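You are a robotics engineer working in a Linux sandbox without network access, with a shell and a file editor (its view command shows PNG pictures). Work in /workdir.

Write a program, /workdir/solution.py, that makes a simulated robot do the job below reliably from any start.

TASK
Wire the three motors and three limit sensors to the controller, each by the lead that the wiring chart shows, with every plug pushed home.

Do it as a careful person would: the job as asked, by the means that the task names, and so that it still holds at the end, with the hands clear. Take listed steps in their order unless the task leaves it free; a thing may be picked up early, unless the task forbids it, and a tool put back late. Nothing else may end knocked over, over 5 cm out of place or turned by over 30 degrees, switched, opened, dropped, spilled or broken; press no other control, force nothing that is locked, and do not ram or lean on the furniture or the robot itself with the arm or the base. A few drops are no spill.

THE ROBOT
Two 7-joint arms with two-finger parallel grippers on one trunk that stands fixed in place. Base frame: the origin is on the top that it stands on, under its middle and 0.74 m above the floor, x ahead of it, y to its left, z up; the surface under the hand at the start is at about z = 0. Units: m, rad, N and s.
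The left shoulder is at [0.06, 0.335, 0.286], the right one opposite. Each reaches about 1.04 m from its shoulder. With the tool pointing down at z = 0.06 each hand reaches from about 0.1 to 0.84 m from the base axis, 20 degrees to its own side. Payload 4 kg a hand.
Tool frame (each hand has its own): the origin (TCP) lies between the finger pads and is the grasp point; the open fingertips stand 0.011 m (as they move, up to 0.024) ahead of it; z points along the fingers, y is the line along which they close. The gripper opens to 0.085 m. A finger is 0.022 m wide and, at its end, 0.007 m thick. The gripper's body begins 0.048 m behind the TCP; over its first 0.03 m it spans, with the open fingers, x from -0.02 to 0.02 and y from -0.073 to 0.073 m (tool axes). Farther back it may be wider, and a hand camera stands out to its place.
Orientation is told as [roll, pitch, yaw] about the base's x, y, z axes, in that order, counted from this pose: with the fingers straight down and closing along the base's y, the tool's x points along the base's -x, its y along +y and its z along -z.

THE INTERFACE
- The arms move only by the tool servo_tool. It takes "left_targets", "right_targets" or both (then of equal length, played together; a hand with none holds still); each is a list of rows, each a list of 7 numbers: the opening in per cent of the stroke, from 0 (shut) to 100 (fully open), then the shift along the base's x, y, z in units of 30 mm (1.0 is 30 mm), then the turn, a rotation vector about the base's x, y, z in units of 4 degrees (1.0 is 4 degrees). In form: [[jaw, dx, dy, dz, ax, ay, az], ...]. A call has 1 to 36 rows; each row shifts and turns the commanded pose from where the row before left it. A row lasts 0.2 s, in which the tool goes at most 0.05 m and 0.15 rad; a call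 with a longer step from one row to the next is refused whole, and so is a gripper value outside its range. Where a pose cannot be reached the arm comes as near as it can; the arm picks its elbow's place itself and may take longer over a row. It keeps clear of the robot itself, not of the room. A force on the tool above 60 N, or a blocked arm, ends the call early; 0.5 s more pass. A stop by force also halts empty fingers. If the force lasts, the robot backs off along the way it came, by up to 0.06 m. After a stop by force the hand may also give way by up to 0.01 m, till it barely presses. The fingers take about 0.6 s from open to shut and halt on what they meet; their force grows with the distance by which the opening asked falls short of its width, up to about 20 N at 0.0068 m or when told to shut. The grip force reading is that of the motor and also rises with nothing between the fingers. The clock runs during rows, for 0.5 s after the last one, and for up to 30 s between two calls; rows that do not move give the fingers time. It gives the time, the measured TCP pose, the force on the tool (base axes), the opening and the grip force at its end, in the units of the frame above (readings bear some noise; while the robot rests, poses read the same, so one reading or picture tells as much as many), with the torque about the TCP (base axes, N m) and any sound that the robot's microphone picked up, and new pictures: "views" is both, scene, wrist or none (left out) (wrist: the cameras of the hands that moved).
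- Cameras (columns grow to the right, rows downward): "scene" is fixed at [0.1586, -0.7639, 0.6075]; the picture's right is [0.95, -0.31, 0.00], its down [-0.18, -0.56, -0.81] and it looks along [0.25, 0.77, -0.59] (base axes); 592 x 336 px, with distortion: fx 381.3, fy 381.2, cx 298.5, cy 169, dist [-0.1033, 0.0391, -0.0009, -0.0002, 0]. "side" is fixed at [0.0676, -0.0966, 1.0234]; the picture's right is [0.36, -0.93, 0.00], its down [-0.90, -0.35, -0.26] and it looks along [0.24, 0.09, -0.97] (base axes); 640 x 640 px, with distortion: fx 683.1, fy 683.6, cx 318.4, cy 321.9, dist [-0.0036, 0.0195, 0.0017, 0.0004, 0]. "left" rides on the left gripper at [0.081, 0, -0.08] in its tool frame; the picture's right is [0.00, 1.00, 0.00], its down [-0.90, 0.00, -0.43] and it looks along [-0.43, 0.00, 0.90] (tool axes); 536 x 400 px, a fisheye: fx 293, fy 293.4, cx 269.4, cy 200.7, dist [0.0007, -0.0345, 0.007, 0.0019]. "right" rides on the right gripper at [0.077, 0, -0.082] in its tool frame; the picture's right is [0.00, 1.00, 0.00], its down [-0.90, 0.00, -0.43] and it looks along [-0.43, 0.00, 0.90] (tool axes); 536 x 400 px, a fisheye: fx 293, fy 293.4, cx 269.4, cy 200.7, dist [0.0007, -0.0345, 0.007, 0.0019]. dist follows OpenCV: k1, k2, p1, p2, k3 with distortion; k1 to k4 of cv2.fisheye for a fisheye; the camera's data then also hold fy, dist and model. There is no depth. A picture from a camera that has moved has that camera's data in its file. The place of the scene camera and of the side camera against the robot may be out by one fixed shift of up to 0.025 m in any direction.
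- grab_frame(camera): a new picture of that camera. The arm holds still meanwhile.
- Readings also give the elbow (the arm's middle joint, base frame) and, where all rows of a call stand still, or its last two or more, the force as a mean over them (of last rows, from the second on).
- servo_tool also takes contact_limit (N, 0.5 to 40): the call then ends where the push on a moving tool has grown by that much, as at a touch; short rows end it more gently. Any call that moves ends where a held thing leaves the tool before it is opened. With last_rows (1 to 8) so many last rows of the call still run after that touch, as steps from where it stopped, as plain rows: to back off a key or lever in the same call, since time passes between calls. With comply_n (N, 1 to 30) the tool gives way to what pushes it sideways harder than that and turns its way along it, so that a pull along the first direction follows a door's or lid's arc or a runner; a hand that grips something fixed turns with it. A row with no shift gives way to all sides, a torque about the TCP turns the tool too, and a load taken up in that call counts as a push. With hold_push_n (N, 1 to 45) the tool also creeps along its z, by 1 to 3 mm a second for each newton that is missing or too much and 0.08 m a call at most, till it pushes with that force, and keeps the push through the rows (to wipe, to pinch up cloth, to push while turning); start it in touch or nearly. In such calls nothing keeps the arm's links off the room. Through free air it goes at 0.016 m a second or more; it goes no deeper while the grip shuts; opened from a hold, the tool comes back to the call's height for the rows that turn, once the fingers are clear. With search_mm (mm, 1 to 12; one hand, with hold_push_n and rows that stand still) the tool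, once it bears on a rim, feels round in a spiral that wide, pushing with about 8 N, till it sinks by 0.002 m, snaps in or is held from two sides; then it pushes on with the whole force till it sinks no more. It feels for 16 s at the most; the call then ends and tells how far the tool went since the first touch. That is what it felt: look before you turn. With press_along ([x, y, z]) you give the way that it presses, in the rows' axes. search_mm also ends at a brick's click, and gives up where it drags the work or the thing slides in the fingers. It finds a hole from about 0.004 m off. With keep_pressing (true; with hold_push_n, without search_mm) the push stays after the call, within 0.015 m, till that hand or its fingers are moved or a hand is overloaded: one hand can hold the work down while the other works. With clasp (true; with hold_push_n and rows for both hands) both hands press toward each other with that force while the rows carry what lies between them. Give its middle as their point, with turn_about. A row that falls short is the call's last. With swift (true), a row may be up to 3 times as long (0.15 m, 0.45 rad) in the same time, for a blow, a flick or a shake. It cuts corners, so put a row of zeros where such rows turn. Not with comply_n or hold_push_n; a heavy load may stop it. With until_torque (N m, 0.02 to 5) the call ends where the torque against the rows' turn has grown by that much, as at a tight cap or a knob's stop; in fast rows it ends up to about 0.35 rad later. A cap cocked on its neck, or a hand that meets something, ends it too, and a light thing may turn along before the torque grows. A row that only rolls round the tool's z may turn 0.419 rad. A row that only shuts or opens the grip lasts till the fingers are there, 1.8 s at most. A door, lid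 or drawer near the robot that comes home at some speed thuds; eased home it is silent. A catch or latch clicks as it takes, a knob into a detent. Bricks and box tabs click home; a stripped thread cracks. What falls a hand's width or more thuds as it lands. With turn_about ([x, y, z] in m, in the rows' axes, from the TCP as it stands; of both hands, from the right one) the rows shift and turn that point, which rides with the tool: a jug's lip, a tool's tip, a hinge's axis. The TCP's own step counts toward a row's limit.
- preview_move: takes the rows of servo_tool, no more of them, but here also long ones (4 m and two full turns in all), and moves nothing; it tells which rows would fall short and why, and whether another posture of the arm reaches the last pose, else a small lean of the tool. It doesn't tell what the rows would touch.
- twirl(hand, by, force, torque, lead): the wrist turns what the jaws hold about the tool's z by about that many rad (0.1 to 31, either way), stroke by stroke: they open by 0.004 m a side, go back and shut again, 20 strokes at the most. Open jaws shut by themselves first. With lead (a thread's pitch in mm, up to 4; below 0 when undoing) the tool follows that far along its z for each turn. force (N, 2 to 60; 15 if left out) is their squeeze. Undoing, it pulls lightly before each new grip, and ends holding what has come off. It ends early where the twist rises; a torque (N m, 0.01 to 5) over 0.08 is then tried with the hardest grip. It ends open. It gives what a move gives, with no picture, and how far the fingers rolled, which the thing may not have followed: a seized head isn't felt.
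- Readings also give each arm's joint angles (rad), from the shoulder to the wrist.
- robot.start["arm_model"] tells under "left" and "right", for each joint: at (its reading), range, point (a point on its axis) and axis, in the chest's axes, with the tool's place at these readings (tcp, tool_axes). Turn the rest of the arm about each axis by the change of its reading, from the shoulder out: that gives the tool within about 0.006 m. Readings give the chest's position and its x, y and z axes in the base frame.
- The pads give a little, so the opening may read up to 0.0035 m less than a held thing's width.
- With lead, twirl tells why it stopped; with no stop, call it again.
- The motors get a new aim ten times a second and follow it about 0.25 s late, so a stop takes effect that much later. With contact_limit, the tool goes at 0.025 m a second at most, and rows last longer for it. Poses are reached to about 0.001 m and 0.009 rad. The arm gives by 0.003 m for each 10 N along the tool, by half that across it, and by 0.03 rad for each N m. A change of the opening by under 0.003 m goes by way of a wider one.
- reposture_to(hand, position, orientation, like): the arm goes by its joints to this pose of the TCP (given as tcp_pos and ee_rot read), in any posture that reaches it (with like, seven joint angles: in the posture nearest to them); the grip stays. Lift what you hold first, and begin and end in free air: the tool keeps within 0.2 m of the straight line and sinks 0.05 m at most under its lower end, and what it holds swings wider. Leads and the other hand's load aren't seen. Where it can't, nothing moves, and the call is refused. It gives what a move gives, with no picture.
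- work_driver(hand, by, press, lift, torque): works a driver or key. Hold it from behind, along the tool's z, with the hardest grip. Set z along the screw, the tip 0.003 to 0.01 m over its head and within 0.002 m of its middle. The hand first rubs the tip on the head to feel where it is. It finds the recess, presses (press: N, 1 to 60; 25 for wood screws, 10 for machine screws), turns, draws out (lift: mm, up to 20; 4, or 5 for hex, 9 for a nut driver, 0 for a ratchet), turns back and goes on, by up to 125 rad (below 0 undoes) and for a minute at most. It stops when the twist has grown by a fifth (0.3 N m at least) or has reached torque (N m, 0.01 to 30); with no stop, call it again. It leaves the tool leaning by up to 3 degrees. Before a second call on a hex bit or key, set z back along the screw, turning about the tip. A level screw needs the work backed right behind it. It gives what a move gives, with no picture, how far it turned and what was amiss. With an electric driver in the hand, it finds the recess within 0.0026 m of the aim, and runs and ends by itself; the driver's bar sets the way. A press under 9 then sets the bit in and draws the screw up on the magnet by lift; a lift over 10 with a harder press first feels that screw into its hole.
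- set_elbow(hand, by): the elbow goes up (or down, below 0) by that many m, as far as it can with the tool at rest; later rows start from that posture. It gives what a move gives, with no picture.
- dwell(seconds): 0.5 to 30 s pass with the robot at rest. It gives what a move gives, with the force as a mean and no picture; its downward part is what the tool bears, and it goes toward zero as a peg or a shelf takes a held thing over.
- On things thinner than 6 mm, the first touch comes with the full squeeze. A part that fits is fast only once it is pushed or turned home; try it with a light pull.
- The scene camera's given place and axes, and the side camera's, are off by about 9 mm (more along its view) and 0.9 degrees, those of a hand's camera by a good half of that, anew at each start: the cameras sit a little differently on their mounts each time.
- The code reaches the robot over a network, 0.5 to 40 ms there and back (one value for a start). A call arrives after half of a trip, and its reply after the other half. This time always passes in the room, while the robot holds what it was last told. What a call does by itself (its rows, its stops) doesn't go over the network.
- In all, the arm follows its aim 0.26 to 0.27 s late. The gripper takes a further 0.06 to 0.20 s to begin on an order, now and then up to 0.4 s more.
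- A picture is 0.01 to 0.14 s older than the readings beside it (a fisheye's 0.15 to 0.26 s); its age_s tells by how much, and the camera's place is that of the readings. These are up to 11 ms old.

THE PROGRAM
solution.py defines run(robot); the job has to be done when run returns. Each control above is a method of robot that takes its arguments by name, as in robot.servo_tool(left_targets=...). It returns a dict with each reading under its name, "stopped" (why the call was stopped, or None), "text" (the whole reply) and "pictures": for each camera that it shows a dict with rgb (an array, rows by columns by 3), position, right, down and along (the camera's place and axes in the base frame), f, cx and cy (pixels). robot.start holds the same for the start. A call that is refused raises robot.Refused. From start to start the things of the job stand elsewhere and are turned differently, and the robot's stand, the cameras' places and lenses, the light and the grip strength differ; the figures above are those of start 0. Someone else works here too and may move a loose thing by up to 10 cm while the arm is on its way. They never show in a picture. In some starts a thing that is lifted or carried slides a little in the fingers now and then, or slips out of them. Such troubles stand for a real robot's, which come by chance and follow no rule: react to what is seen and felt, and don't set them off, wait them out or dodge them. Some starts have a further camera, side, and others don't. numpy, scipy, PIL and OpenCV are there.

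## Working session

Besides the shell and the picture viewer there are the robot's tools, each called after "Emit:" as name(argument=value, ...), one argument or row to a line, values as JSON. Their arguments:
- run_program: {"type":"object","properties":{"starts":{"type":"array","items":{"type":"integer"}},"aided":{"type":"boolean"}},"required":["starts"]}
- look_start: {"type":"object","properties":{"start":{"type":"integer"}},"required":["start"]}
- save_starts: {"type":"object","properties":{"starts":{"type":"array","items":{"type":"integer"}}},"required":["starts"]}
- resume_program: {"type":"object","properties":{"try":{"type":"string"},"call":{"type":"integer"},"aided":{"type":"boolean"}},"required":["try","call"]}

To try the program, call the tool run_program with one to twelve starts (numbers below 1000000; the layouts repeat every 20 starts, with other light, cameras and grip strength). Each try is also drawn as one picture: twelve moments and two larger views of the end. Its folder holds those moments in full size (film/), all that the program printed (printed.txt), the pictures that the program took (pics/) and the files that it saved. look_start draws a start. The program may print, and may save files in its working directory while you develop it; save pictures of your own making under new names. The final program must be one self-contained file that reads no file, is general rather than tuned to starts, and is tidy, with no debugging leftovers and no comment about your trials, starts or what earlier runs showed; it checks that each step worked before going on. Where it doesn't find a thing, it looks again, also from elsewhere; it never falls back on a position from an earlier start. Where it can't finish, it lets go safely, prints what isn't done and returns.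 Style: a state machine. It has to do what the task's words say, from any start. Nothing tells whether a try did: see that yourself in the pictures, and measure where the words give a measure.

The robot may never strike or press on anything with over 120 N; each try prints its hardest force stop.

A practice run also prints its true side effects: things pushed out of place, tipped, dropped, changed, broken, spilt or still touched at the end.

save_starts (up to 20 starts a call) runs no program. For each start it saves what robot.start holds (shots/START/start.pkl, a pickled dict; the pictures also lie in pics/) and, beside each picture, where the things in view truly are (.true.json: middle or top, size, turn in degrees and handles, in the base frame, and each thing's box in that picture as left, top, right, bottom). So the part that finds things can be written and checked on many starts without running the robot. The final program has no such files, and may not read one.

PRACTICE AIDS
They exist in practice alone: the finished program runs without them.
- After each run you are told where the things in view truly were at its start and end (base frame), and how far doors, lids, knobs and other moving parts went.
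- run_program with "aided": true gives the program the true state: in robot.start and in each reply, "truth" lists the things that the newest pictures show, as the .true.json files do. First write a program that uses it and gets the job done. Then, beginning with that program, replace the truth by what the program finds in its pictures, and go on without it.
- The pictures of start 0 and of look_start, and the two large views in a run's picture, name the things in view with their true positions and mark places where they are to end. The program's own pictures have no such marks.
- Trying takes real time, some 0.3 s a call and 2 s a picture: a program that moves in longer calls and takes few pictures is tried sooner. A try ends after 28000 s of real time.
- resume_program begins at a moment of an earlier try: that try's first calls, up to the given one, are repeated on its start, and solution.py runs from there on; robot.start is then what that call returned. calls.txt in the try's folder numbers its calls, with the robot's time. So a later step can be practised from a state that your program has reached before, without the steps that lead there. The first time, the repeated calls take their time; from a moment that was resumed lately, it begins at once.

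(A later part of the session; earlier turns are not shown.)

```bash
cd /workdir; cat src/70_plan.py src/75_bench.py
```

```text
# ---------------------------------------------------------------- grasps

Grasp = namedtuple("Grasp", "cost pose opening")
FAR_HOVER, NEAR_HOVER = 0.075, 0.025     # back along the tool from a grasp
CARRY_HEIGHT, HOIST_HEIGHT = 0.06, 0.43  # from the second, a lead hangs clear of the table


def backed(pose, distance):
    return pose.shifted(-distance * pose.R[:, 2])


def lowest_point(pose, opening):
    return pose.apply(hand_outline(opening))[:, 2].min()


def laid(plug):
    """The plug's pose with its sides upright, and flat on the table unless it is clearly propped up."""
    p, pitch = plug.pose.p, -np.arcsin(plug.pose.R[2, 0])
    if p[2] < plug.kind.height / 2 + 0.003 and abs(pitch) < 4 * DEG:
        p, pitch = [p[0], p[1], plug.kind.height / 2], 0.0
    return Pose(p, attitude(plug.pose.yaw, pitch))


class Surroundings:
    """What lies on and beside a plug, on a level grid in the plug's own axes."""

    def __init__(self, sight, plug):
        self.kind, pose = plug.kind, laid(plug)
        local = grid([-0.05, -0.05, 0], 0.002 * EX, 0.002 * EY, 51, 51)
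        self.x, self.y, self.side = local[..., 0], abs(local[..., 1]), np.sign(local[..., 1])
        ground = Pose([*pose.p[:2], 0.004], turn(2, pose.yaw)).apply(local)
        foreign = sight.clutter(ground, [colour for colour in COLOURS if colour != plug.colour])
        foreign = cv2.morphologyEx(foreign, cv2.MORPH_OPEN, np.ones((2, 1)))
        self.cables = np.where(self.y > plug.kind.width / 2 + 0.008, sight.clutter(ground), foreign)
        loose = pose.p[2] < SOCKET_HEIGHT - 0.006       # a plug in a socket is above all cables
        self.cables *= loose
        self.plugs = cv2.morphologyEx(self.cables, cv2.MORPH_OPEN, cv2.getStructuringElement(cv2.MORPH_ELLIPSE, (7, 7)))
        on_top = (abs(self.x) < BODY_LENGTH / 2 - 0.002) & (self.y < plug.kind.width / 2 - 0.002)
        top = pose.apply(local + plug.kind.height / 2 * EZ)
        tinted = np.max([sight.level(colour, top) for colour in TINTS if colour != plug.colour], axis=0) > 0.3
        self.cover = loose & on_top & (sight.level(plug.colour, top) < 0.3) & (tinted | (sight.level("white", top) > 0.9))

    def under_fingers(self, along, opening):
        """The shares of the fingers' way that are taken by cables (right, left), by other plugs, and by things on the plug."""
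        band = abs(self.x - along) < FINGER_WIDTH / 2 + 0.002
        beside = band & (self.y > self.kind.width / 2) & (self.y < opening / 2 + FINGER_THICKNESS + 0.002)
        cables = np.array([self.cables[beside & (self.side == side)].mean() for side in (-1, 1)])
        return cables, self.plugs[beside].mean(), self.cover[band & (self.y < 0.005)].mean()


def grasps(plug, sight, room):
    """Ways to set the fingers round a plug, best first. The hand leans away from the devices, and with a plug on edge."""
    pose, kind, surroundings, found = laid(plug), plug.kind, Surroundings(sight, plug), []
    rolled = np.arctan2(plug.pose.R[2, 1], plug.pose.R[2, 2])
    rolls = (0, -8, 8, -15, 15) + ((-25, 25) if abs(wrap(4 * rolled)) / 4 > 25 * DEG else ())
    for along, spare in product((-0.002, -0.008, 0.003), (0.012, 0.007)):
        opening = kind.width + spare
        cables, plugs, cover = surroundings.under_fingers(along, opening)
        hindrance = 2 * cables.sum() + 40 * plugs + 60 * cover + 150 * abs(along + 0.002) + (spare < 0.01)
        corners = hand_outline(opening)
        floor = np.where(np.where(corners[:, 1] < 0, *cables) > 0.04, 0.0065, 0.0015).clip(pose.p[2] - kind.height / 2)
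        for tilt, roll in product((5, 11, 22, 32, -15, -28), rolls):
            hand = pose @ Pose(along * EX, turn(0, roll * DEG) @ turn(1, -tilt * DEG) @ TOOL_DOWN)
            hand = backed(hand, np.max(floor - hand.apply(corners)[:, 2]) / -hand.R[2, 2])
            bite = kind.height / 2 - pose.inverse().apply(hand.apply(FINGERTIP * EZ))[2]
            gap = room.hand_gap(hand.p, hand.R, opening)
            skew = abs(wrap(4 * (rolled - roll * DEG))) / 4
            cost = (hindrance + 0.12 * abs(roll) + 0.04 * abs(tilt - 11) + 500 * max(0.009 - bite, 0)
                    + 500 * max(0.004 - gap, 0) + 8 * ramp(skew, 20 * DEG, 32 * DEG))
            if gap > 0.0015 and bite > 0.0035 and cost < 10:
                found.append(Grasp(cost, hand, opening))
    return sorted(found, key=lambda grasp: grasp.cost)


# ---------------------------------------------------------------- the ways of a held plug

def swing(start, goal, pivot):
    """The turn that takes a plug from one pose to another without curling its cable, which comes from a pivot."""
    before, after = heading(start.p[:2] - pivot), heading(goal.p[:2] - pivot)
    return wrap(goal.yaw - after) + wrap(after - before) - wrap(start.yaw - before)


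def carry_path(start, goal, pivot, face):
    """Low over the table to above a goal: up, slackening the cable, and clear of the devices."""
    clear = np.array([face - 0.075, np.inf, np.inf])
    lifted = np.minimum(np.r_[start.p[:2] + 0.02 * unit(pivot - start.p[:2]), CARRY_HEIGHT], clear)
    above = np.r_[goal.p[:2], CARRY_HEIGHT]
    arrival = np.minimum(above, clear)
    halfway = Pose((lifted + arrival) / 2, turn(2, swing(start, goal, pivot) / 2) @ start.R)
    return [start.shifted(np.clip(CARRY_HEIGHT - start.p[2], 0, 0.025) * EZ), Pose(lifted, start.R), halfway,
            Pose(arrival, goal.R), Pose(above, goal.R)]


def hoist_path(start, summit):
    """Up till the lead hangs free."""
    return [start.shifted(0.05 * EZ), Pose([*summit, HOIST_HEIGHT], start.R)]


def lay_path(tail, goal):
    """Down to above a goal, so that the hanging lead comes to lie straight from the place for its tail on."""
    foot = goal.p[:2] - 0.05 * goal.R[:2, 0]
    way = unit(foot - tail)
    bend = wrap(heading(way) - goal.yaw)
    along = turn(2, bend) @ goal.R
    return [Pose([*tail + 0.015 * way, HOIST_HEIGHT], along), Pose([*tail + 0.135 * way, 0.29], along),
            Pose([*foot, 0.1], turn(2, bend / 2) @ goal.R), Pose([*goal.p[:2], CARRY_HEIGHT], goal.R)]
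# ---------------------------------------------------------------- choosing the next move

# A goal is a socket's seat or a pose on the table. The plug's cable then comes from the pivot.
Goal = namedtuple("Goal", "cost pose socket pivot")
# A move takes a plug from the table, or from its source socket, to the first of the goals that the hand can
# serve. With summits, the lead is hoisted above the first of them that the hand can serve; else it stays low.
Move = namedtuple("Move", "cost plug source goals summits")
# A stroke rakes a cable aside with the shut fingers, from behind a spot on it along that pose's y.
Stroke = namedtuple("Stroke", "cost colour spot length")
# The hand goes through the plan's poses, and its wrist is then bent to the plan's side, if any.
Plan = namedtuple("Plan", "cost hand move grasp poses wrist", defaults=[0])


def cheapest(items):
    return sorted(filter(None, items), key=lambda item: item.cost)


def first(items):
    return next(filter(None, items), None)


class Bench:
    """What is known of the leads, and which move comes next.

    A lead is hoisted by its first plug and laid down on top of the others, so that leads never get
    threaded through each other. Its tail is laid where the second plug can be taken and swung round
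    to its socket. The wired lead then hangs in a loop, which must not bury both plugs of another.
    """
    MOST_SHIFTS, MOST_FAILURES = 4, 14          # for one lead
    LAY_ANGLES = range(44, 92, 7)               # degrees, between a socket's axis and a tail

    def __init__(self, room, chart):
        self.room, self.chart = room, chart
        self.kinds = {colour: self.sockets(colour)[0].kind for colour in chart}
        self.leads, self.sight, self.grasps = {}, None, {}      # from the last survey
        self.shifts, self.failures = Counter(), Counter()
        self.troubles, self.tails = [], []      # (colour, place) where plugs gave trouble, and where tails were aimed
        self.closable = {}                      # by socket and angle: whether a tail laid so can be wired
        self.places = grid([room.face - 0.33, room.middle - 0.34], 0.015 * EX[:2], 0.02 * EY[:2], 17, 38).reshape(-1, 2)

    def sockets(self, colour):
        return [socket for socket in SOCKETS if self.chart[socket.line] == colour]

    def filled(self, colour):
        return [socket for socket in self.sockets(colour) if socket in self.room.filled]

    def wired(self):
        return [colour for colour in self.chart if len(self.filled(colour)) == 2]

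    def wanted(self):
        return [colour for colour in self.chart if colour not in self.wired() and self.failures[colour] < self.MOST_FAILURES]

    def update(self, table):
        self.leads = table.leads(self.kinds, {colour: [seat(self.room.row, socket) for socket in self.filled(colour)]
                                              for colour in self.chart})
        for lead, colour in product(self.leads.values(), self.wired()):
            if not self.filled(lead.colour) and self.intrusion([colour], lead.line).max() > 0:
                lead.covers.add(colour)
        self.sight = table.overview
        self.grasps = {plug: grasps(plug, self.sight, self.room) for lead in self.leads.values() for plug in lead.plugs
                       if plug and self.count_at(self.troubles, plug.colour, plug.pose.p[:2]) < 1.5}

    def missing(self):
        """The leads to be wired of which no loose plug is seen."""
        return [colour for colour in self.wanted() if colour not in self.leads or not any(self.leads[colour].plugs)]

    def may_snag(self, colour):
        return colour in self.leads and any(self.filled(other) for other in self.leads[colour].covers)

    def note_trouble(self, plug):
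        self.failures[plug.colour] += 1
        self.troubles.append((plug.colour, plug.pose.p[:2]))

    def note_impasse(self):
        """Gives all plugs a new chance, which counts against their leads."""
        self.failures.update(3 * self.wanted())
        self.shifts, self.troubles = Counter(), []

    @staticmethod
    def count_at(notes, colour, places):
        return sum(ramp(norm(places - place), 0.04, 0.015) for noted, place in notes if noted == colour)

    # ---- costs, for many places at once

    def intrusion(self, colours, points):
        """How far points lie within the ground that these leads cover once they are wired."""
        depths = [np.full(points.shape[:-1], -np.inf)]
        for colour in colours:
            ys = [self.room.middle + socket.offset for socket in self.sockets(colour)]
            radius = np.ptp(ys) / 2
            centre = self.room.face - BODY_LENGTH - BOOT_LENGTH - (CABLE_LENGTH - np.pi * radius) / 2
            depths.append(radius + 0.008 - np.hypot((centre - points[..., 0]).clip(0), points[..., 1] - np.mean(ys)))
        return np.max(depths, axis=0)

    def to_cables(self, colours, points):
        return nearest(points, [point for colour in colours for point in self.leads[colour].line])

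    def awkwardness(self, colour, places):
        """The cost of a plug lying at each of the places, to be taken later."""
        room, (x, y), others = self.room, places.T, set(self.leads) - {colour}
        plugs = [plug.pose.p[:2] for other in others for plug in self.leads[other].plugs if plug]
        beyond = np.max([room.middle - 0.34 - y, y - room.edge + 0.08, max(room.face - 0.32, 0.14) - x], axis=0)
        return (300 * beyond.clip(0) + 10 * ramp(room.face - x, 0.06, 0.02) + 2 * ramp(nearest(places, room.columns), 0.22, 0.12)
                + 1.5 * ramp(self.to_cables(others, places), 0.03, 0.012) + 7 * ramp(nearest(places, plugs), 0.07, 0.03)
                + 2 * ramp(self.intrusion(self.wired(), places), -0.02, 0.01) + 4 * self.count_at(self.troubles, colour, places))

    def best_places(self, costs, count):
        """The cheapest places that are not next to each other, with their costs."""
        for _ in range(count):
            best = costs.argmin()
            yield costs[best], self.places[best]
            costs = np.where(norm(self.places - self.places[best]) < 0.03, np.inf, costs)

    # ---- where a plug can go

    def closing(self, socket, start):
        """The goal for a lead's second plug, which lies in a pose, when its first one is in a socket."""
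        second = next(other for other in SOCKETS if other.line == socket.line and other is not socket)
        goal, pivot = seat(self.room.row, second), np.array([self.room.face, self.room.middle + socket.offset])
        return Goal(6 * max(abs(swing(start, goal, pivot)) - 140 * DEG, 0), goal, second, pivot)

    def tail(self, socket, angle):
        """Where a lead's far plug comes to lie when it is laid at an angle, toward its other socket and beyond."""
        side = np.sign(socket.offset) * (1 if socket.on_controller else -1)
        place = seat(self.room.row, socket).p - 0.1 * EX + turn(2, -side * angle * DEG) @ (-0.31 * EX)
        return Pose([*place[:2], socket.kind.height / 2], turn(2, np.pi - side * (angle + 10) * DEG))

    def can_close(self, socket, angle, hands):
        if (socket, angle) not in self.closable:
            pose = self.tail(socket, angle)
            move = Move(0, Plug(self.chart[socket.line], socket.kind, pose), None, [self.closing(socket, pose)], [])
            spot = pose.apply(-0.004 * EX) * [1, 1, 0.5]
            options = [Grasp(0, backed(hand_pose(spot, pose.yaw, tilt * DEG), FINGERTIP), 0.028) for tilt in (11, 22, 32, -15)]
            self.closable[socket, angle] = self.plan_move(move, options, hands) is not None
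        return self.closable[socket, angle]

    def openings(self, colour, hands):
        """The goals for a lead's first plug. Its tail is aimed a little ahead, as the stiff cable springs back."""
        goals, step = [], self.LAY_ANGLES.step
        for socket, angle in product(self.sockets(colour), self.LAY_ANGLES):
            tail = self.tail(socket, angle).p[:2]
            aim = tail + [0.03, 0]
            cost = self.awkwardness(colour, tail[None])[0] + 3 * self.count_at(self.tails, colour, aim) + 0.02 * abs(angle - 65)
            if cost < 20:
                cost += sum(toll for change, toll in ((0, 8), (-step, 3), (step, 2)) if not self.can_close(socket, angle + change, hands))
                goals.append(Goal(cost, seat(self.room.row, socket), socket, aim))
        return cheapest(goals)

    def parkings(self, colour):
        """The goals that lay a hoisted lead where no loop will lie."""
        goals = []
        for yaw in np.array([-105, -90, -75, 75, 90, 105]) * DEG:
            tails = self.places - 0.365 * turn(2, yaw)[:2, 0]
            depths = self.intrusion(self.chart, np.linspace(tails, self.places, 12)) + 0.04
            costs = (self.awkwardness(colour, self.places) + self.awkwardness(colour, tails)
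                     + 3 * self.count_at(self.tails, colour, tails) + 60 * depths[[0, -1]].clip(0).sum(0) + 40 * depths.clip(0).max(0))
            for cost, place in self.best_places(costs, 4):
                pose = Pose([*place, self.kinds[colour].height / 2], turn(2, yaw))
                goals.append(Goal(cost, pose, None, place - 0.365 * pose.R[:2, 0]))
        return cheapest(goals)

    def refuges(self, colour, held, pivot, rolls=(0,)):
        """The goals near by where a held plug can be laid down without pulling at its cable."""
        costs = (self.awkwardness(colour, self.places) + 20 * norm(self.places - held.p[:2])
                 + 40 * (norm(self.places - pivot) - norm(held.p[:2] - pivot)).clip(0))
        return cheapest(Goal(cost + 1.5 * abs(yaw), Pose([*place, self.kinds[colour].height / 2], attitude(held.yaw + yaw, 0, roll)), None, pivot)
                        for (cost, place), yaw, roll in product(self.best_places(costs, 16), np.array([0, 35, -35, 70, -70]) * DEG, rolls))

    def hoisting(self, lead, plug, goals, source=None):
        """The move that hoists a lead by a plug. It is peeled off the table, but drawn out from under other leads."""
        room, line = self.room, lead.line[::-1] if plug is lead.plugs[1] else lead.line
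        arcs = arc_lengths(line)
        covered = (self.to_cables(lead.covers, line) < 0.008) | (self.intrusion(lead.covers & set(self.wired()), line) > 0)
        free = min([0.39, *arcs[covered]])
        points = [line[np.searchsorted(arcs[:-1], arc)] - min(arc, 0) * plug.pose.R[:2, 0] for arc in (free - 0.09) * np.array([1, 0.5, 0])]
        summits = [point.clip([nearmost, room.middle - 0.3], [room.face - 0.1, room.edge - 0.15])
                   for point, nearmost in product(points, (0.24, 0.32))]
        cost = (4 * self.count_at(self.troubles, lead.colour, plug.pose.p[:2])
                + 3 * ramp(self.intrusion(self.wired(), plug.pose.p[:2]), -0.01, 0.01) + 4 * ramp(free, 0.07, 0.04))
        return Move(cost, plug, source, goals, summits)

    def strokes(self, lead):
        """Strokes across a lead, judged by where they draw its nearer end."""
        arcs, others = arc_lengths(lead.line), set(self.leads) - {lead.colour}
        for arc, side, length in product(np.arange(0.05, arcs[-1] - 0.045, 0.03), (-1, 1), (0.06, 0.1)):
            behind, index, ahead = np.searchsorted(arcs, arc + np.array([-0.02, 0, 0.02]))
            spot = Pose([*lead.line[index], 0], turn(2, heading(side * (lead.line[ahead] - lead.line[behind]))))
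            way = spot.apply(np.linspace(-0.012, length, 16)[:, None] * EY)[:, :2]
            end, rest = (lead.line[0], arc) if arc < arcs[-1] / 2 else (lead.line[-1], arcs[-1] - arc)
            drawn = way[-1] + unit(end - way[-1]) * min(norm(end - way[-1]), rest)
            before, after = self.awkwardness(lead.colour, np.array([end, drawn]))
            met = sum((12 if self.filled(other) else 2) * ramp(self.to_cables([other], way).min(), 0.03, 0.012) for other in others)
            if way[-1, 0] < self.room.face - 0.04:
                yield Stroke(after - before + met + 6 * ramp(norm(drawn - end), 0.05, 0.01)
                             + 6 * self.count_at(self.troubles, lead.colour, spot.p[:2]), lead.colour, spot, length)

    # ---- what the hands can do of that

    def delivery(self, move, goal, start, hold, opening):
        """The hand's poses that take a plug from a start to a goal and leave it there; none where the hand would not fit in."""
        last, above = goal.pose @ hold, goal.pose.shifted(-0.02 * EX * bool(goal.socket))
        if self.room.hand_gap(last.p, last.R, opening) < 0.003:
            return []
        path = lay_path(goal.pivot, above) if move.summits else [] if move.source else carry_path(start, above, goal.pivot, self.room.face)
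        return [*(pose @ hold for pose in path), last, backed(last, 0.04)]

    def plan_grasp(self, move, grasp, hand):
        """A plan to make a move with one grasp, or None. At a summit the arm may change its posture, but not its wrist's side."""
        hold = laid(move.plug).inverse() @ grasp.pose
        hold = Pose(np.zeros(3), turn(0, -np.arctan2(hold.R[2, 1], hold.R[1, 1]))) @ hold
        start, down = grasp.pose @ hold.inverse(), [backed(grasp.pose, FAR_HOVER), grasp.pose]
        if not hand.ways(down, grasp.opening):
            return None
        lifts = [down + [hand.eased(pose @ hold) for pose in hoist_path(start.shifted(-0.025 * EX * bool(move.source)), summit)]
                 for summit in move.summits]
        lifts = {wrist: first(poses for poses in lifts if hand.ways(poses, grasp.opening, wrist)) for wrist in (1, -1)}
        for index, goal in enumerate(move.goals[:16] if any(lifts.values()) or not move.summits else ()):
            delivery = [hand.eased(pose) for pose in self.delivery(move, goal, start, hold, grasp.opening)]
            plan = Plan(move.cost + goal.cost + 0.5 * grasp.cost, hand, move._replace(goals=move.goals[index:]), grasp, down + delivery)
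            for _, q in hand.ways(delivery if move.summits else plan.poses, grasp.opening) if delivery else ():
                wrist = np.sign(q[5])
                if not move.summits or lifts[wrist]:
                    return plan._replace(poses=lifts[wrist], wrist=wrist) if move.summits else plan
        return None

    def plan_move(self, move, options, hands):
        """The best plan to make a move with one of these grasps, or None. The first of the hands is preferred."""
        best = None
        for extra, hand in zip((0.0, 0.75), hands):
            leans = set()
            for grasp in [grasp for grasp in options if move.goals and hand.arm.reaches(grasp.pose)]:
                lean = tuple(grasp.pose.R[:, 2].round(1))
                if len(leans) == 12 or (best and move.cost + move.goals[0].cost + 0.5 * grasp.cost + extra > best.cost - 0.2):
                    break
                plan = lean not in leans and self.plan_grasp(move, grasp, hand)
                leans.add(lean)
                if plan and (best is None or plan.cost + extra < best.cost):
                    best = plan._replace(cost=plan.cost + extra)
        return best

    def plan_seated(self, socket, gap, hands, unplug=False):
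        """Takes hold of a plug that stands out from its socket by a gap: to push it, or to lay its lead anew."""
        colour, home = self.chart[socket.line], seat(self.room.row, socket)
        plug = Plug(colour, socket.kind, home.shifted(-gap * EX))
        move = (self.hoisting(self.leads[colour], plug, self.openings(colour, hands), socket) if unplug
                else Move(0, plug, socket, [Goal(0, home, socket, home.p[:2] - [0.3, 0])], []))
        self.room.filled.remove(socket)
        plan = self.plan_move(move, grasps(plug, self.sight, self.room), hands)
        if plan is None:
            self.room.filled.add(socket)
        return plan

    def plan_hoists(self, lead, goals, hands):
        """The plans for those plugs of a loose lead that can be taken, best first."""
        return cheapest(self.plan_move(self.hoisting(lead, plug, goals), self.grasps[plug], hands)
                        for plug in lead.plugs if self.grasps.get(plug))

    def plan_stroke(self, stroke, hands):
        """Sets the fingers down behind the cable as far as the devices allow, leaning no more than they call for."""
        for reach, lean, yaw in product((0.012, 0.008, 0.004, 0.0), (0, 15, 30, 38), (0, 180)):
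            down = Pose(np.zeros(3), turn(0, -lean * DEG) @ turn(2, yaw * DEG) @ TOOL_DOWN)
            edge = down.apply(FINGERTIP * EZ) + FINGER_THICKNESS * turn(0, -lean * DEG) @ EY
            down = stroke.spot @ down.shifted(-edge - reach * EY)
            if self.room.hand_gap(down.p, down.R, 0) > 0.002:
                end = down.shifted((stroke.length + reach) * stroke.spot.R[:, 1])
                poses = [backed(down, 0.05), down, end, end.shifted(0.05 * EZ)]
                for hand in hands:
                    if self.room.hand_gap(end.p, end.R, 0) > 0.005 and hand.ways(poses, 0):
                        return Plan(stroke.cost + 200 * (0.012 - reach), hand, stroke, None, poses)
        return None

    # ---- which lead comes next

    def finishing(self, lead, hands):
        """Wires a lead's second plug. Where that cannot be done as it lies, the lead is unplugged and laid anew."""
        socket, plug = self.filled(lead.colour)[0], lead.plugs[1]
        plan = plug and self.plan_move(Move(0, plug, None, [self.closing(socket, plug.pose)], []), self.grasps.get(plug, []), hands)
        return plan if plan and plan.cost < 10 else self.plan_seated(socket, 0, hands, unplug=True) or plan

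    def clearing(self, lead, hands):
        """Parks a loose lead; or rakes it, if neither plug can be taken."""
        if self.shifts[lead.colour] >= self.MOST_SHIFTS:
            return None
        return (first(self.plan_hoists(lead, self.parkings(lead.colour), hands))
                or first(cheapest(self.plan_stroke(stroke, hands) for stroke in cheapest(self.strokes(lead))[:16])))

    def beginning(self, loose, hands):
        """Starts on the lead whose loop will be least in the others' way. Leads that are stuck or would be buried are cleared first."""
        plans = {lead.colour: self.plan_hoists(lead, self.openings(lead.colour, hands), hands) for lead in loose}

        def crossed(target):
            return [lead for lead in loose if lead is not target and self.intrusion([target.colour], lead.line).max() > -0.02]

        def buried(target):
            return [lead for lead in crossed(target) if all(
                self.intrusion([target.colour, *self.wired()], plan.move.plug.pose.p[:2]) > -0.02 for plan in plans[lead.colour])]

        def harm(target):
            return (8 * len(buried(target)) + 1.5 * len(crossed(target)) + sum(-1 if self.filled(cover) else 1 for cover in target.covers)
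                    + 2 * ramp(self.room.face - target.line[:, 0].max(), 0.03, 0.06)
                    + 0.4 * plans[target.colour][0].cost + self.failures[target.colour])
        ready = [lead for lead in loose if plans[lead.colour]]
        dbg("harm", [(lead.colour[0], round(harm(lead), 1), [round(plan.cost, 1) for plan in plans[lead.colour]], "".join(other.colour[0] for other in buried(lead))) for lead in ready])  #DEV
        stuck = [lead for lead in loose if not plans[lead.colour] and not (ready and lead.covers)]
        plan = first(self.clearing(lead, hands) for lead in stuck)
        if plan or not ready:
            return plan
        target = min(ready, key=harm)
        return first(self.clearing(lead, hands) for lead in buried(target)) or plans[target.colour][0]

    def next_plan(self, hands):
        leads = [self.leads[colour] for colour in self.wanted() if colour in self.leads]
        return (first(self.finishing(lead, hands) for lead in leads if self.filled(lead.colour))
                or self.beginning([lead for lead in leads if not self.filled(lead.colour)], hands))
```

```bash
cd /workdir; cat src/10_head.py src/20_row.py src/60_hand.py
```

```text
"""Wires three motors and three limit sensors to the controller, as the wiring chart shows.

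The hand cameras are calibrated on the sockets and the chart is read. Then one lead after the other
is lifted clear by one plug, laid down on top of the rest and plugged in; its other plug is swung
round to the second socket. Each plug is measured in the fingers, pushed home and checked. Leads
that are in the way, or cannot be taken as they lie, are moved first. Lengths are in m, angles in rad.
"""
from collections import Counter, namedtuple
from enum import Enum
from itertools import permutations, product

import cv2
import numpy as np
from scipy.ndimage import maximum_filter1d
from scipy.optimize import least_squares
from scipy.sparse import csr_matrix
from scipy.sparse.csgraph import dijkstra
from scipy.spatial import cKDTree
from scipy.spatial.transform import Rotation

DEG = np.pi / 180
EX, EY, EZ = np.eye(3)
HANDS = ("left", "right")

# The two kinds of plug: a coloured body with a metal tip in front and a black boot behind.
PlugKind = namedtuple("PlugKind", "width height tip_length cable")
BLADE = PlugKind(width=0.018, height=0.016, tip_length=0.013, cable=0.006)
PIN = PlugKind(width=0.014, height=0.014, tip_length=0.010, cable=0.0045)
BODY_LENGTH, BOOT_LENGTH, CABLE_LENGTH = 0.032, 0.010, 0.35
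BOOT_WIDTHS = (0.0098, 0.0066)
TINTS = {"red": (2, 0.62), "yellow": (46, 0.75), "green": (131, 0.54), "blue": (222, 0.62), "purple": (279, 0.45)}
COLOURS = (*TINTS, "white")     # a tint is a hue in degrees and a saturation

# The sockets lie in one upright plane that faces the robot. Offsets run along y from the
# controller's middle; greys are those of the face, the rim and the opening; line is the chart's.
Socket = namedtuple("Socket", "name offset kind greys line on_controller")
MOTOR_GREYS, CONTROLLER_GREYS, SENSOR_GREYS = (40, 110, 27), (68, 135, 32), (140, 140, 45)
SOCKETS = (
    [Socket(f"{a} MOTOR", 0.297 - 0.066 * i, BLADE, MOTOR_GREYS, i, False) for i, a in enumerate("XYZ")]
    + [Socket(f"MOTORS {a}", 0.1 - 0.04 * i, BLADE, CONTROLLER_GREYS, i, True) for i, a in enumerate("XYZ")]
    + [Socket(f"LIMITS {a}", -0.02 - 0.04 * i, PIN, CONTROLLER_GREYS, 3 + i, True) for i, a in enumerate("XYZ")]
    + [Socket(f"{a} LIMIT", -0.167 - 0.06 * i, PIN, SENSOR_GREYS, 3 + i, False) for i, a in enumerate("XYZ")]
)
SOCKET_HEIGHT, DEVICE_HEIGHT, DEVICE_DEPTH = 0.033, 0.078, 0.06
SOCKET_PLAY = 0.0007        # a plug rests so far below its opening's middle
ROW_SPAN = (-0.312, 0.327)
CHART_FOOT, CHART_LEAN = 0.083, 30 * DEG        # the chart's board stands behind the devices
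CHART_TOP_LINE, CHART_PITCH = 0.253, 0.0315     # measured up along the board

STROKE = 0.085
FINGER_THICKNESS, FINGER_WIDTH = 0.007, 0.022
FINGERTIP = 0.0238          # ahead of the TCP, at the openings that the plugs need
TOOL_DOWN = np.diag([-1.0, 1.0, -1.0])
JOINT_SPEED = 0.35          # rad/s, when the arm goes by its joints


# ---------------------------------------------------------------- geometry

def turn(axis, angle):
    """Rotation matrices about a base axis (0, 1 or 2), for one angle or an array of them."""
    c, s = np.cos(angle), np.sin(angle)
    i, j = (axis + 1) % 3, (axis + 2) % 3
    m = np.zeros(np.shape(angle) + (3, 3))
    m[..., axis, axis], m[..., i, i], m[..., j, j], m[..., j, i], m[..., i, j] = 1, c, c, s, -s
    return m


def attitude(yaw=0.0, pitch=0.0, roll=0.0):
    return turn(2, yaw) @ turn(1, pitch) @ turn(0, roll)


def rotvec(matrix):
    return Rotation.from_matrix(matrix).as_rotvec()


def from_rotvec(vector):
    return Rotation.from_rotvec(vector).as_matrix()


def wrap(angle):
    return (angle + np.pi) % (2 * np.pi) - np.pi


def norm(v):
    return np.linalg.norm(v, axis=-1)


def ramp(value, start, end):
    """0 up to the start, 1 from the end on."""
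    return np.clip((value - start) / (end - start), 0, 1)


def unit(v):
    return v / np.maximum(norm(v), 1e-12)[..., None]


class Pose:
    """A place p and axes R (columns)."""

    def __init__(self, p, R):
        self.p, self.R = np.array(p, float), np.array(R, float)

    def __matmul__(self, other):
        return Pose(self.p + self.R @ other.p, self.R @ other.R)

    def inverse(self):
        return Pose(-self.R.T @ self.p, self.R.T)

    def shifted(self, shift):
        return Pose(self.p + shift, self.R)

    def apply(self, points):
        return np.asarray(points) @ self.R.T + self.p

    @property
    def yaw(self):
        return np.arctan2(self.R[1, 0], self.R[0, 0])


def hand_pose(p, yaw=0.0, tilt=0.0, roll=0.0):
    """The fingers point down, and by tilt ahead; the camera trails behind."""
    return Pose(p, attitude(yaw, -tilt, roll) @ TOOL_DOWN)


def seat(row, socket):
    """The pose of a plug that is home in a socket."""
    return row @ Pose([-BODY_LENGTH / 2, socket.offset, 0], np.eye(3))


class View:
    """One picture of a hand camera (a fisheye) with the pose it was taken from."""

    def __init__(self, picture, pose=None):
        self.picture, self.rgb = picture, np.ascontiguousarray(picture["rgb"][..., :3])
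        self.pose = pose or self.stated_pose(picture)
        self.focal = np.array([picture["f"], picture.get("fy", picture["f"])])
        self.centre = np.array([picture["cx"], picture["cy"]])
        self.lens = np.r_[np.asarray(picture["dist"], float)[3::-1], 1.0]

    @staticmethod
    def stated_pose(picture):
        u, _, v = np.linalg.svd(np.array([picture["right"], picture["down"], picture["along"]]).T)
        return Pose(picture["position"], u @ v)

    def project(self, points):
        q = (np.asarray(points) - self.pose.p) @ self.pose.R
        r = np.hypot(q[..., 0], q[..., 1]) + 1e-12
        angle = np.minimum(np.arctan2(r, q[..., 2]), 1.6)
        return q[..., :2] * (angle * np.polyval(self.lens, angle ** 2) / r)[..., None] * self.focal + self.centre

    def rays(self, pixels):
        m = (np.asarray(pixels, float) - self.centre) / self.focal
        angle = d = norm(m) + 1e-12
        for _ in range(6):
            angle = d / np.polyval(self.lens, angle ** 2)
        return np.concatenate([m * (np.sin(angle) / d)[..., None], np.cos(angle)[..., None]], -1) @ self.pose.R.T

    def on_level(self, pixels, z):
        rays = self.rays(pixels)
        return self.pose.p + rays * ((z - self.pose.p[2]) / np.minimum(rays[..., 2], -1e-3))[..., None]

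    def inside(self, pixels, border=4):
        height, width = self.rgb.shape[:2]
        u, v = pixels[..., 0], pixels[..., 1]
        return ((u > border) & (u < width - border) & (v > border) & (v < height - border)
                & (norm((pixels - self.centre) / self.focal) < 1.01))

    def sample(self, points, image=None):
        """The image's values where a 2-D array of points is seen."""
        pixels = self.project(points).astype(np.float32)
        return cv2.remap(self.rgb if image is None else image, pixels[..., 0], pixels[..., 1], cv2.INTER_LINEAR)


def grid(origin, across, down, columns, rows):
    return (np.asarray(origin, float) + np.arange(columns)[None, :, None] * across
            + np.arange(rows)[:, None, None] * down)


def best_match(scores):
    """Column and row (with fractions) and height of the highest score; None at the border."""
    row, column = np.unravel_index(scores.argmax(), scores.shape)
    if not (0 < row < scores.shape[0] - 1 and 0 < column < scores.shape[1] - 1):
        return None

    def vertex(a, b, c):
        return (a - c) / (2 * (a - 2 * b + c) - 1e-9)
    return (column + vertex(*scores[row, column - 1:column + 2]),
            row + vertex(*scores[row - 1:row + 2, column]), scores[row, column])


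def correlate(image, template):
    return cv2.matchTemplate(image.astype(np.float32), template.astype(np.float32), cv2.TM_CCOEFF_NORMED)


# ---------------------------------------------------------------- the row of devices

def find_row(view):
    """Where the controller's middle meets the sockets' plane, from above: (score, x, y)."""
    step = 0.002
    x, y = np.meshgrid(0.075 - step * np.arange(46), 0.35 - step * np.arange(255), indexing="ij")
    on_row = (x > 0) & (x < DEVICE_DEPTH - 0.004)
    controller = on_row & (abs(y) < 0.122)
    motors = on_row & np.any([abs(y - s.offset) < 0.028 for s in SOCKETS[:3]], axis=0)
    origin = np.array([0.75, view.pose.p[1] + 0.55, DEVICE_HEIGHT])
    points = grid(origin, -step * EY, -step * EX, 550, 250)
    seen = view.inside(view.project(points))
    logs = np.log(view.sample(points) + 8.0)
    logs[~seen] = np.median(logs[seen], axis=0)
    warmth = logs[..., 0] - logs[..., 1:].mean(-1)
    warmth = np.clip(warmth - np.median(warmth), -0.4, 0.15)
    brightness = np.clip(logs.mean(-1) - np.median(logs), -0.6, 0.3)
    match = best_match(0.7 * correlate(warmth, 0.3 * motors - controller)
                       + 0.3 * correlate(brightness, 0.5 * motors - controller))
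    if match is None:
        return 0.0, 0.0, 0.0
    return match[2], origin[0] - step * match[1] - x[0, 0], origin[1] - step * match[0] - y[0, 0]


def find_table_edge(view, row):
    """The y of the table's left edge, beyond which a wall may stand; None where none is seen."""
    step = 0.002
    points = grid([row[0] + 0.15, row[1] + ROW_SPAN[1] + 0.06, 0], step * EY, -step * EX, 150, 150)
    logs = cv2.GaussianBlur(np.log(view.sample(points) + 8.0), (0, 0), 1.5)
    seen = view.inside(view.project(points), 8)
    change = np.median(np.where(seen[:, 6:] & seen[:, :-6], norm(logs[:, 6:] - logs[:, :-6]), 0), axis=0)
    if change.max() < 0.08:
        return None
    return points[0, 3 + np.argmax(change > 0.6 * change.max()), 1]


PATCH_STEP = 0.00025


def socket_template(socket, blur):
    half = np.array([40, 32] if socket.kind is BLADE else [28, 28])
    y, z = np.meshgrid(*[(np.arange(8 * h + 4) - 4 * h - 1.5) * PATCH_STEP / 4 for h in half])
    outside = np.maximum(abs(y) - 0.0063, abs(z) - 0.0043) if socket.kind is BLADE else np.hypot(y, z) - 0.00305
    face, rim, opening = socket.greys
    fine = np.where(outside < 0, opening, np.where(outside < 0.001, rim, face)).astype(np.float32)
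    return cv2.GaussianBlur(cv2.resize(fine, tuple(2 * half + 1), interpolation=cv2.INTER_AREA), (0, 0), blur)


def find_socket(view, socket, place, reach):
    """The pixel at which an empty socket is seen within reach of a place, or None."""
    if not view.inside(view.project(place), 20) or unit(place - view.pose.p)[0] < 0.42:
        return None
    margin, matches = int(reach / PATCH_STEP), []
    for blur in (1.5, 3.0, 4.5):
        template = socket_template(socket, blur)
        rows, columns = np.array(template.shape) + 2 * margin
        corner = place + np.array([0, columns - 1, rows - 1]) * PATCH_STEP / 2
        patch = view.sample(grid(corner, -PATCH_STEP * EY, -PATCH_STEP * EZ, columns, rows)).mean(-1)
        matches.append(best_match(correlate(patch, template)) or (0, 0, 0))
    column, row, score = max(matches, key=lambda match: match[2])
    return view.project(place - np.array([0, column - margin, row - margin]) * PATCH_STEP) if score > 0.8 else None


def calibrate(pictures, room):
    """The row's pose and the error of a camera's mount, from pictures of the sockets; None if they don't agree."""
    doubt = np.array([0.02, 0.02, 0.0003, 0.003] + [0.005] * 3 + [0.01] * 3)

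    def unpack(v):
        return Pose([room.face, room.middle, SOCKET_HEIGHT] + v[:3], turn(2, v[3])), Pose(v[4:7], from_rotvec(v[7:]))

    def predict(v):
        row, mount = unpack(v)
        return row.apply([s.offset * EY for s in SOCKETS]), [View(p, View.stated_pose(p) @ mount) for p in pictures]

    def misfit(v, seen):
        places, views = predict(v)
        return np.array([views[i].project(places[k]) - pixel for i, k, pixel in seen])

    def refine(v):
        """How many sightings agree with the fit from a first guess, and that fit."""
        for reach in (0.016, 0.006, 0.003):
            places, views = predict(v)
            seen = [(i, k, find_socket(view, socket, places[k], reach))
                    for i, view in enumerate(views) for k, socket in enumerate(SOCKETS)]
            seen = [sighting for sighting in seen if sighting[2] is not None]
            if len(seen) < 6:
                return 0, v
            v = least_squares(lambda v: np.r_[misfit(v, seen).ravel() / 0.4, v / doubt], v, loss="soft_l1", x_scale=doubt).x
        agreeing = np.bincount([i for i, _, _ in seen], norm(misfit(v, seen)) < 1.0)
        return agreeing.sum() * (np.sum(agreeing >= 2) >= 3), v
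    guesses = [np.r_[x, y, np.zeros(8)] for x, y in product((0, -0.01, 0.01), (0, -0.014, 0.014))]
    agreeing, v = max(map(refine, guesses), key=lambda fit: fit[0])
    return unpack(v) if agreeing else None
# ---------------------------------------------------------------- moving a hand

class Hitch(Exception):
    """A step did not go as planned."""


def raised(pose):
    """The pose, or one above it that is clear of the leads and the devices."""
    return pose.shifted(max(0.17 - pose.p[2], 0) * EZ)


class Hand:
    """One arm with its gripper and camera. Both hands share the newest readings."""

    def __init__(self, robot, name, readings):
        self.robot, self.name, self.readings = robot, name, readings
        chest = Pose(readings["chest position"], np.array(readings["chest axes"]).T)
        self.arm = Arm(robot.start["arm_model"][name], chest)
        self.opening = min(self.width, STROKE)
        self.mount = Pose(np.zeros(3), np.eye(3))     # corrects the camera's stated pose
        self.row = None                               # the sockets' pose, as this camera has it
        self.parked = self.q                          # its posture while the other hand works
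        self.other = self.room = None
        self.random = np.random.default_rng(0)

    @property
    def pose(self):
        roll, pitch, yaw = self.readings[self.name + "_ee_rot"]
        return Pose(self.readings[self.name + "_tcp_pos"], attitude(yaw, pitch, roll) @ TOOL_DOWN)

    @property
    def q(self):
        return np.array(self.readings[self.name + "_joint angles"])

    @property
    def width(self):
        return self.readings[self.name + "_gripper_width"]

    @property
    def holds(self):
        return self.opening == 0 and self.width > 0.008

    def view(self):
        """The picture that came with the last move."""
        picture = self.readings["pictures"][self.name]
        return View(picture, View.stated_pose(picture) @ self.mount)

    def glide(self, *goals, opening=None, rest=0, step=0.04, **options):
        """Goes in straight lines through the goals and rests for some rows. Tells why it was stopped."""
        if opening is not None:
            self.opening = opening
        jaw, poses = 100 * self.opening / STROKE, [self.pose] + steps(self.pose, goals, step)
        rows = [[jaw, *(b.p - a.p) / 0.03, *rotvec(b.R @ a.R.T) / (4 * DEG)] for a, b in zip(poses, poses[1:])]
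        rows = np.array(rows + [[jaw, 0, 0, 0, 0, 0, 0]] * rest, float).tolist()
        for first in range(0, len(rows), 36):
            self.readings.update(self.robot.servo_tool(**{self.name + "_targets": rows[first:first + 36]}, **options))
            if self.readings["stopped"] or not self.is_at(poses[:first + 37][-1]):
                break
        return self.readings["stopped"]

    def is_at(self, pose):
        return norm(self.pose.p - pose.p) < 0.012 and norm(rotvec(self.pose.R @ pose.R.T)) < 0.06

    def arrives(self, *goals, **options):
        """A glide through free air. It falls short where the robot would meet itself."""
        stopped = self.glide(*goals, **options)
        if stopped:
            raise Hitch(f"the {self.name} hand was {stopped.split(';')[0]}")
        return not goals or self.is_at(goals[-1])

    def move(self, *goals, **options):
        if not self.arrives(*goals, **options):
            raise Hitch(f"the {self.name} hand fell short")

    def settle(self, goal, tolerance):
        for _ in range(3):
            if norm(goal.p - self.pose.p) < tolerance:
                break
            self.move(Pose(self.pose.p + 0.85 * (goal.p - self.pose.p), goal.R), rest=1)

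    def look(self, *goals):
        self.arrives(*goals, rest=4, views="wrist")
        return self.view()

    def gaps(self, q, opening):
        """The room left round the arm, and round the fingers and a lead that hangs from them, in these postures."""
        centres, radii, tcp, R = self.arm.balls(q)
        others, other_radii, other_tcp, _ = self.other.arm.balls(self.other.parked)
        columns = [self.other.arm.shoulder * [1, 1, f] for f in (0.3, 0.65, 1.0)]
        others, other_radii = np.vstack([others, other_tcp, *columns]), np.r_[other_radii, 0.08, 0.06, 0.06, 0.07]
        to_other = norm(np.concatenate([centres, tcp[..., None, :]], -2)[..., None, :] - others) - other_radii
        to_other = (to_other.min(-1) - np.r_[radii, 0.07]).min(-1) - 0.02
        to_column = (norm(centres[..., 6:, :2] - self.arm.shoulder[:2]) - radii[6:] - 0.06
                     + np.maximum(centres[..., 6:, 2] - self.arm.shoulder[2], 0)).min(-1)
        to_room = (np.minimum(self.room.distance(centres), centres[..., 2] - 0.02) - radii).min(-1)
        to_wall = (self.room.edge - centres[..., 1] - radii - self.arm.sway(q)).min(-1)
        tail = tcp + 0.06 * R[..., 0] * [1, 1, 0] - 0.4 * EZ
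        to_tail = np.minimum(self.room.distance(tail), tail[..., 2]) if self.holds else np.inf
        return np.minimum.reduce([to_other, to_column, to_room, to_wall]), np.minimum(self.room.hand_gap(tcp, R, opening), to_tail)

    def eased(self, pose):
        """The pose leant outward, the more the higher it is, to spare the wrist."""
        across = unit(np.cross(pose.p - self.arm.shoulder, EZ))
        return Pose(pose.p, from_rotvec(18 * DEG * ramp(pose.p[2], 0.2, 0.45) * across) @ pose.R)

    def strain(self, q, poses, opening, wrist=0):
        """A cost for serving the poses from each of the postures q; infinite where it cannot be done.

        The wrist has to end bent to a given side, if any. Down at the plugs it must not be straight, where the hand strays.
        """
        path = [poses[0], *steps(poses[0], poses)]
        track = np.concatenate([q[None], self.arm.follow(q, path[1:])])
        slack = self.arm.slack(track).min(0)
        bend = abs(track[[pose.p[2] < 0.065 for pose in path], :, 5]).min(0, initial=np.pi)
        fit = (slack > 0) & (bend > 0.15) & (wrist * track[-1, :, 5] >= 0) & (abs(np.diff(track, axis=0)).max((0, 2)) < 0.4)
        cost = np.full(len(q), np.inf)
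        if fit.any():
            gap = self.gaps(track[:, fit], opening)[0].min(0)
            cost[fit] = np.where(gap > 0, 0.6 / (slack[fit] + 0.1) + 0.1 / (abs(gap) + 0.02) + 4 * ramp(bend[fit], 0.4, 0.15), np.inf)
        return cost

    def can_serve(self, poses, opening):
        """Whether the servo gets through the poses from the present posture, with a part of the margins left."""
        track = self.arm.follow(self.q[None], steps(self.pose, poses))
        return self.arm.slack(track).min() > -0.06 and self.gaps(track, opening)[0].min() > -0.01

    def ways(self, poses, opening, wrist=0):
        """Postures at the first pose from which the servo gets through all the poses: (cost, posture), best first."""
        if not all(self.arm.reaches(pose) for pose in poses):
            return []
        q = self.arm.postures(poses[0])
        if len(q) == 0:
            return []
        cost = self.strain(q, poses, opening, wrist) + abs(q - self.q).max(-1) / JOINT_SPEED
        return [(cost[i], q[i]) for i in np.argsort(cost) if np.isfinite(cost[i])]

    def passable(self, track):
        """Which of these tracks of postures (steps, n, 7) keep clear, as far as their ends do."""
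        tcp = self.arm.chain(track)[2]
        clear = tcp[..., 2].min(0) > np.minimum(tcp[0, :, 2], tcp[-1, :, 2]).clip(max=0.12) - 0.012
        for gap in self.gaps(track, STROKE / 2):
            ends = np.minimum(np.minimum(gap[0], gap[-1]), 0.02)
            clear &= (gap.min(0) > ends - 0.004)
        return clear & (self.arm.slack(track[1:]).min(0) > -0.05)

    def swings(self, start, goal):
        """Which of these straight ways in joint space the robot may take."""
        shares = np.linspace(0, 1, 13)[:, None, None]
        track = start + shares * (goal - start)
        tcp = self.arm.chain(track)[2]
        clear = ((norm(tcp - tcp[0] - shares * (tcp[-1] - tcp[0])).max(0) < 0.16)
                 & (tcp[..., 2].min(0) > np.minimum(tcp[0, :, 2], tcp[-1, :, 2]) - 0.035))
        if clear.any():
            clear[clear] = self.passable(track[:, clear])
        return clear

    def route(self, goal):
        """Postures by which the arm gets to a posture; None where no way is found."""
        start = self.q[None]
        if self.swings(start, goal[None])[0]:
            return [goal]
        for spread in (0.15, 0.3, 0.6):
            via = start + self.random.uniform(0.1, 0.9, (500, 1)) * (goal - start) + spread * self.random.normal(size=(500, 7))
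            via = via[self.arm.slack(via) > 0]
            _, _, tcp, R = self.arm.chain(via)
            via = via[(np.minimum(*self.gaps(via, STROKE)) > 0.02) & (tcp[:, 2] > 0.12) & (R[:, 2, 2] < (-0.75 if self.holds else 1))]
            via = via[np.argsort(abs(via - start).max(-1) + abs(via - goal).max(-1))[:150]]
            early, late = self.swings(start, via), self.swings(via, goal[None])
            if (early & late).any():
                return [via[early & late][0], goal]
            pairs = np.reshape(list(product(via[early][:12], via[late][:12])), (-1, 2, 7))
            pairs = pairs[self.swings(pairs[:, 0], pairs[:, 1])]
            if len(pairs):
                return [*pairs[0], goal]
        return None

    def draw_in(self):
        """Swings the elbow clear of what it is too near to. The tool stays where it is."""
        if self.gaps(self.q, STROKE)[0] < -0.005:
            q = self.arm.postures(self.pose)
            q = q[(self.gaps(q, STROKE)[0] > 0.005) & (abs(q - self.q).max(-1) < 1.0)]
            q = q[self.swings(self.q[None], q)] if len(q) else q
            if len(q):
                dbg("draw in", self.gaps(self.q, STROKE)[0])  #DEV
                self.reposture(q[abs(q - self.q).max(-1).argmin()])

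    def travel(self, poses, opening, wrist=0, **options):
        """Goes to the first pose, in a posture from which the servo gets through the others. Tells whether it could."""
        self.draw_in()
        ways = [(cost, q) for cost, q in self.ways(poses, opening, wrist) if q[5] * self.q[5] > 0 or not self.holds]
        for goals in [poses[0]], [raised(self.pose), raised(poses[0]), poses[0]]:
            track = np.concatenate([self.q[None, None], self.arm.follow(self.q[None], steps(self.pose, goals))])
            if (abs(np.diff(track, axis=0)).max() < 0.4 and self.passable(track)[0]
                    and self.strain(track[-1], poses, opening, wrist)[0] < (ways[0][0] if ways else np.inf)):
                if self.arrives(*goals, opening=opening, **options) and self.can_serve(poses, opening):
                    return True
                break
        for _, goal in ways[:5]:
            route = self.route(goal)
            if route and self.opening > STROKE / 2 > opening:
                self.glide(opening=opening, rest=1)
            if route and all(map(self.reposture, route)):
                self.move(poses[0], opening=opening)
                return True
        return False

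    def go_to(self, poses, opening, wrist=0):
        """Travels to the first of the poses; where that is cramped, by way of the free air before the robot."""
        if self.travel(poses, opening, wrist):
            return True
        for x, share in ((0.42, 0.3), (0.35, -0.2), (0.45, -0.6)):
            stage = Pose([x, share * self.arm.shoulder[1], 0.3], poses[0].R)
            if self.travel([stage, raised(poses[0]), *poses], opening, wrist):
                self.move(raised(poses[0]), poses[0])
                return True
        return False

    def reposture(self, q):
        """Goes to a posture by the joints. Tells whether the robot took the order."""
        _, _, tcp, R = self.arm.chain(q)
        angles = Rotation.from_matrix(R @ TOOL_DOWN).as_euler("xyz")
        try:
            self.readings.update(self.robot.reposture_to(hand=self.name, position=tcp.tolist(),
                                                         orientation=angles.tolist(), like=q.tolist()))
        except self.robot.Refused:
            return False
        if self.readings["stopped"]:
            raise Hitch(f"the {self.name} arm was stopped ({self.readings['stopped']})")
        return True

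    def park(self):
        """Goes up and out of the other hand's way."""
        side = min(0.9 * self.arm.shoulder[1], self.room.edge - 0.2)
        places = [(0.3, 0.58, 25), (0.42, 0.55, 12), (0.42, 0.46, 12)]
        if side < 0.8 * self.arm.shoulder[1] and side > 0:      # too near to the wall to lean back
            del places[0]
        if not any(self.go_to([hand_pose([x, side, z], yaw * DEG, tilt * DEG)], self.opening)
                   for (x, z, tilt), yaw in product(places, (0, 40, -40))):
            raise Hitch(f"the {self.name} arm finds no way to its rest")
        self.parked = self.q
```

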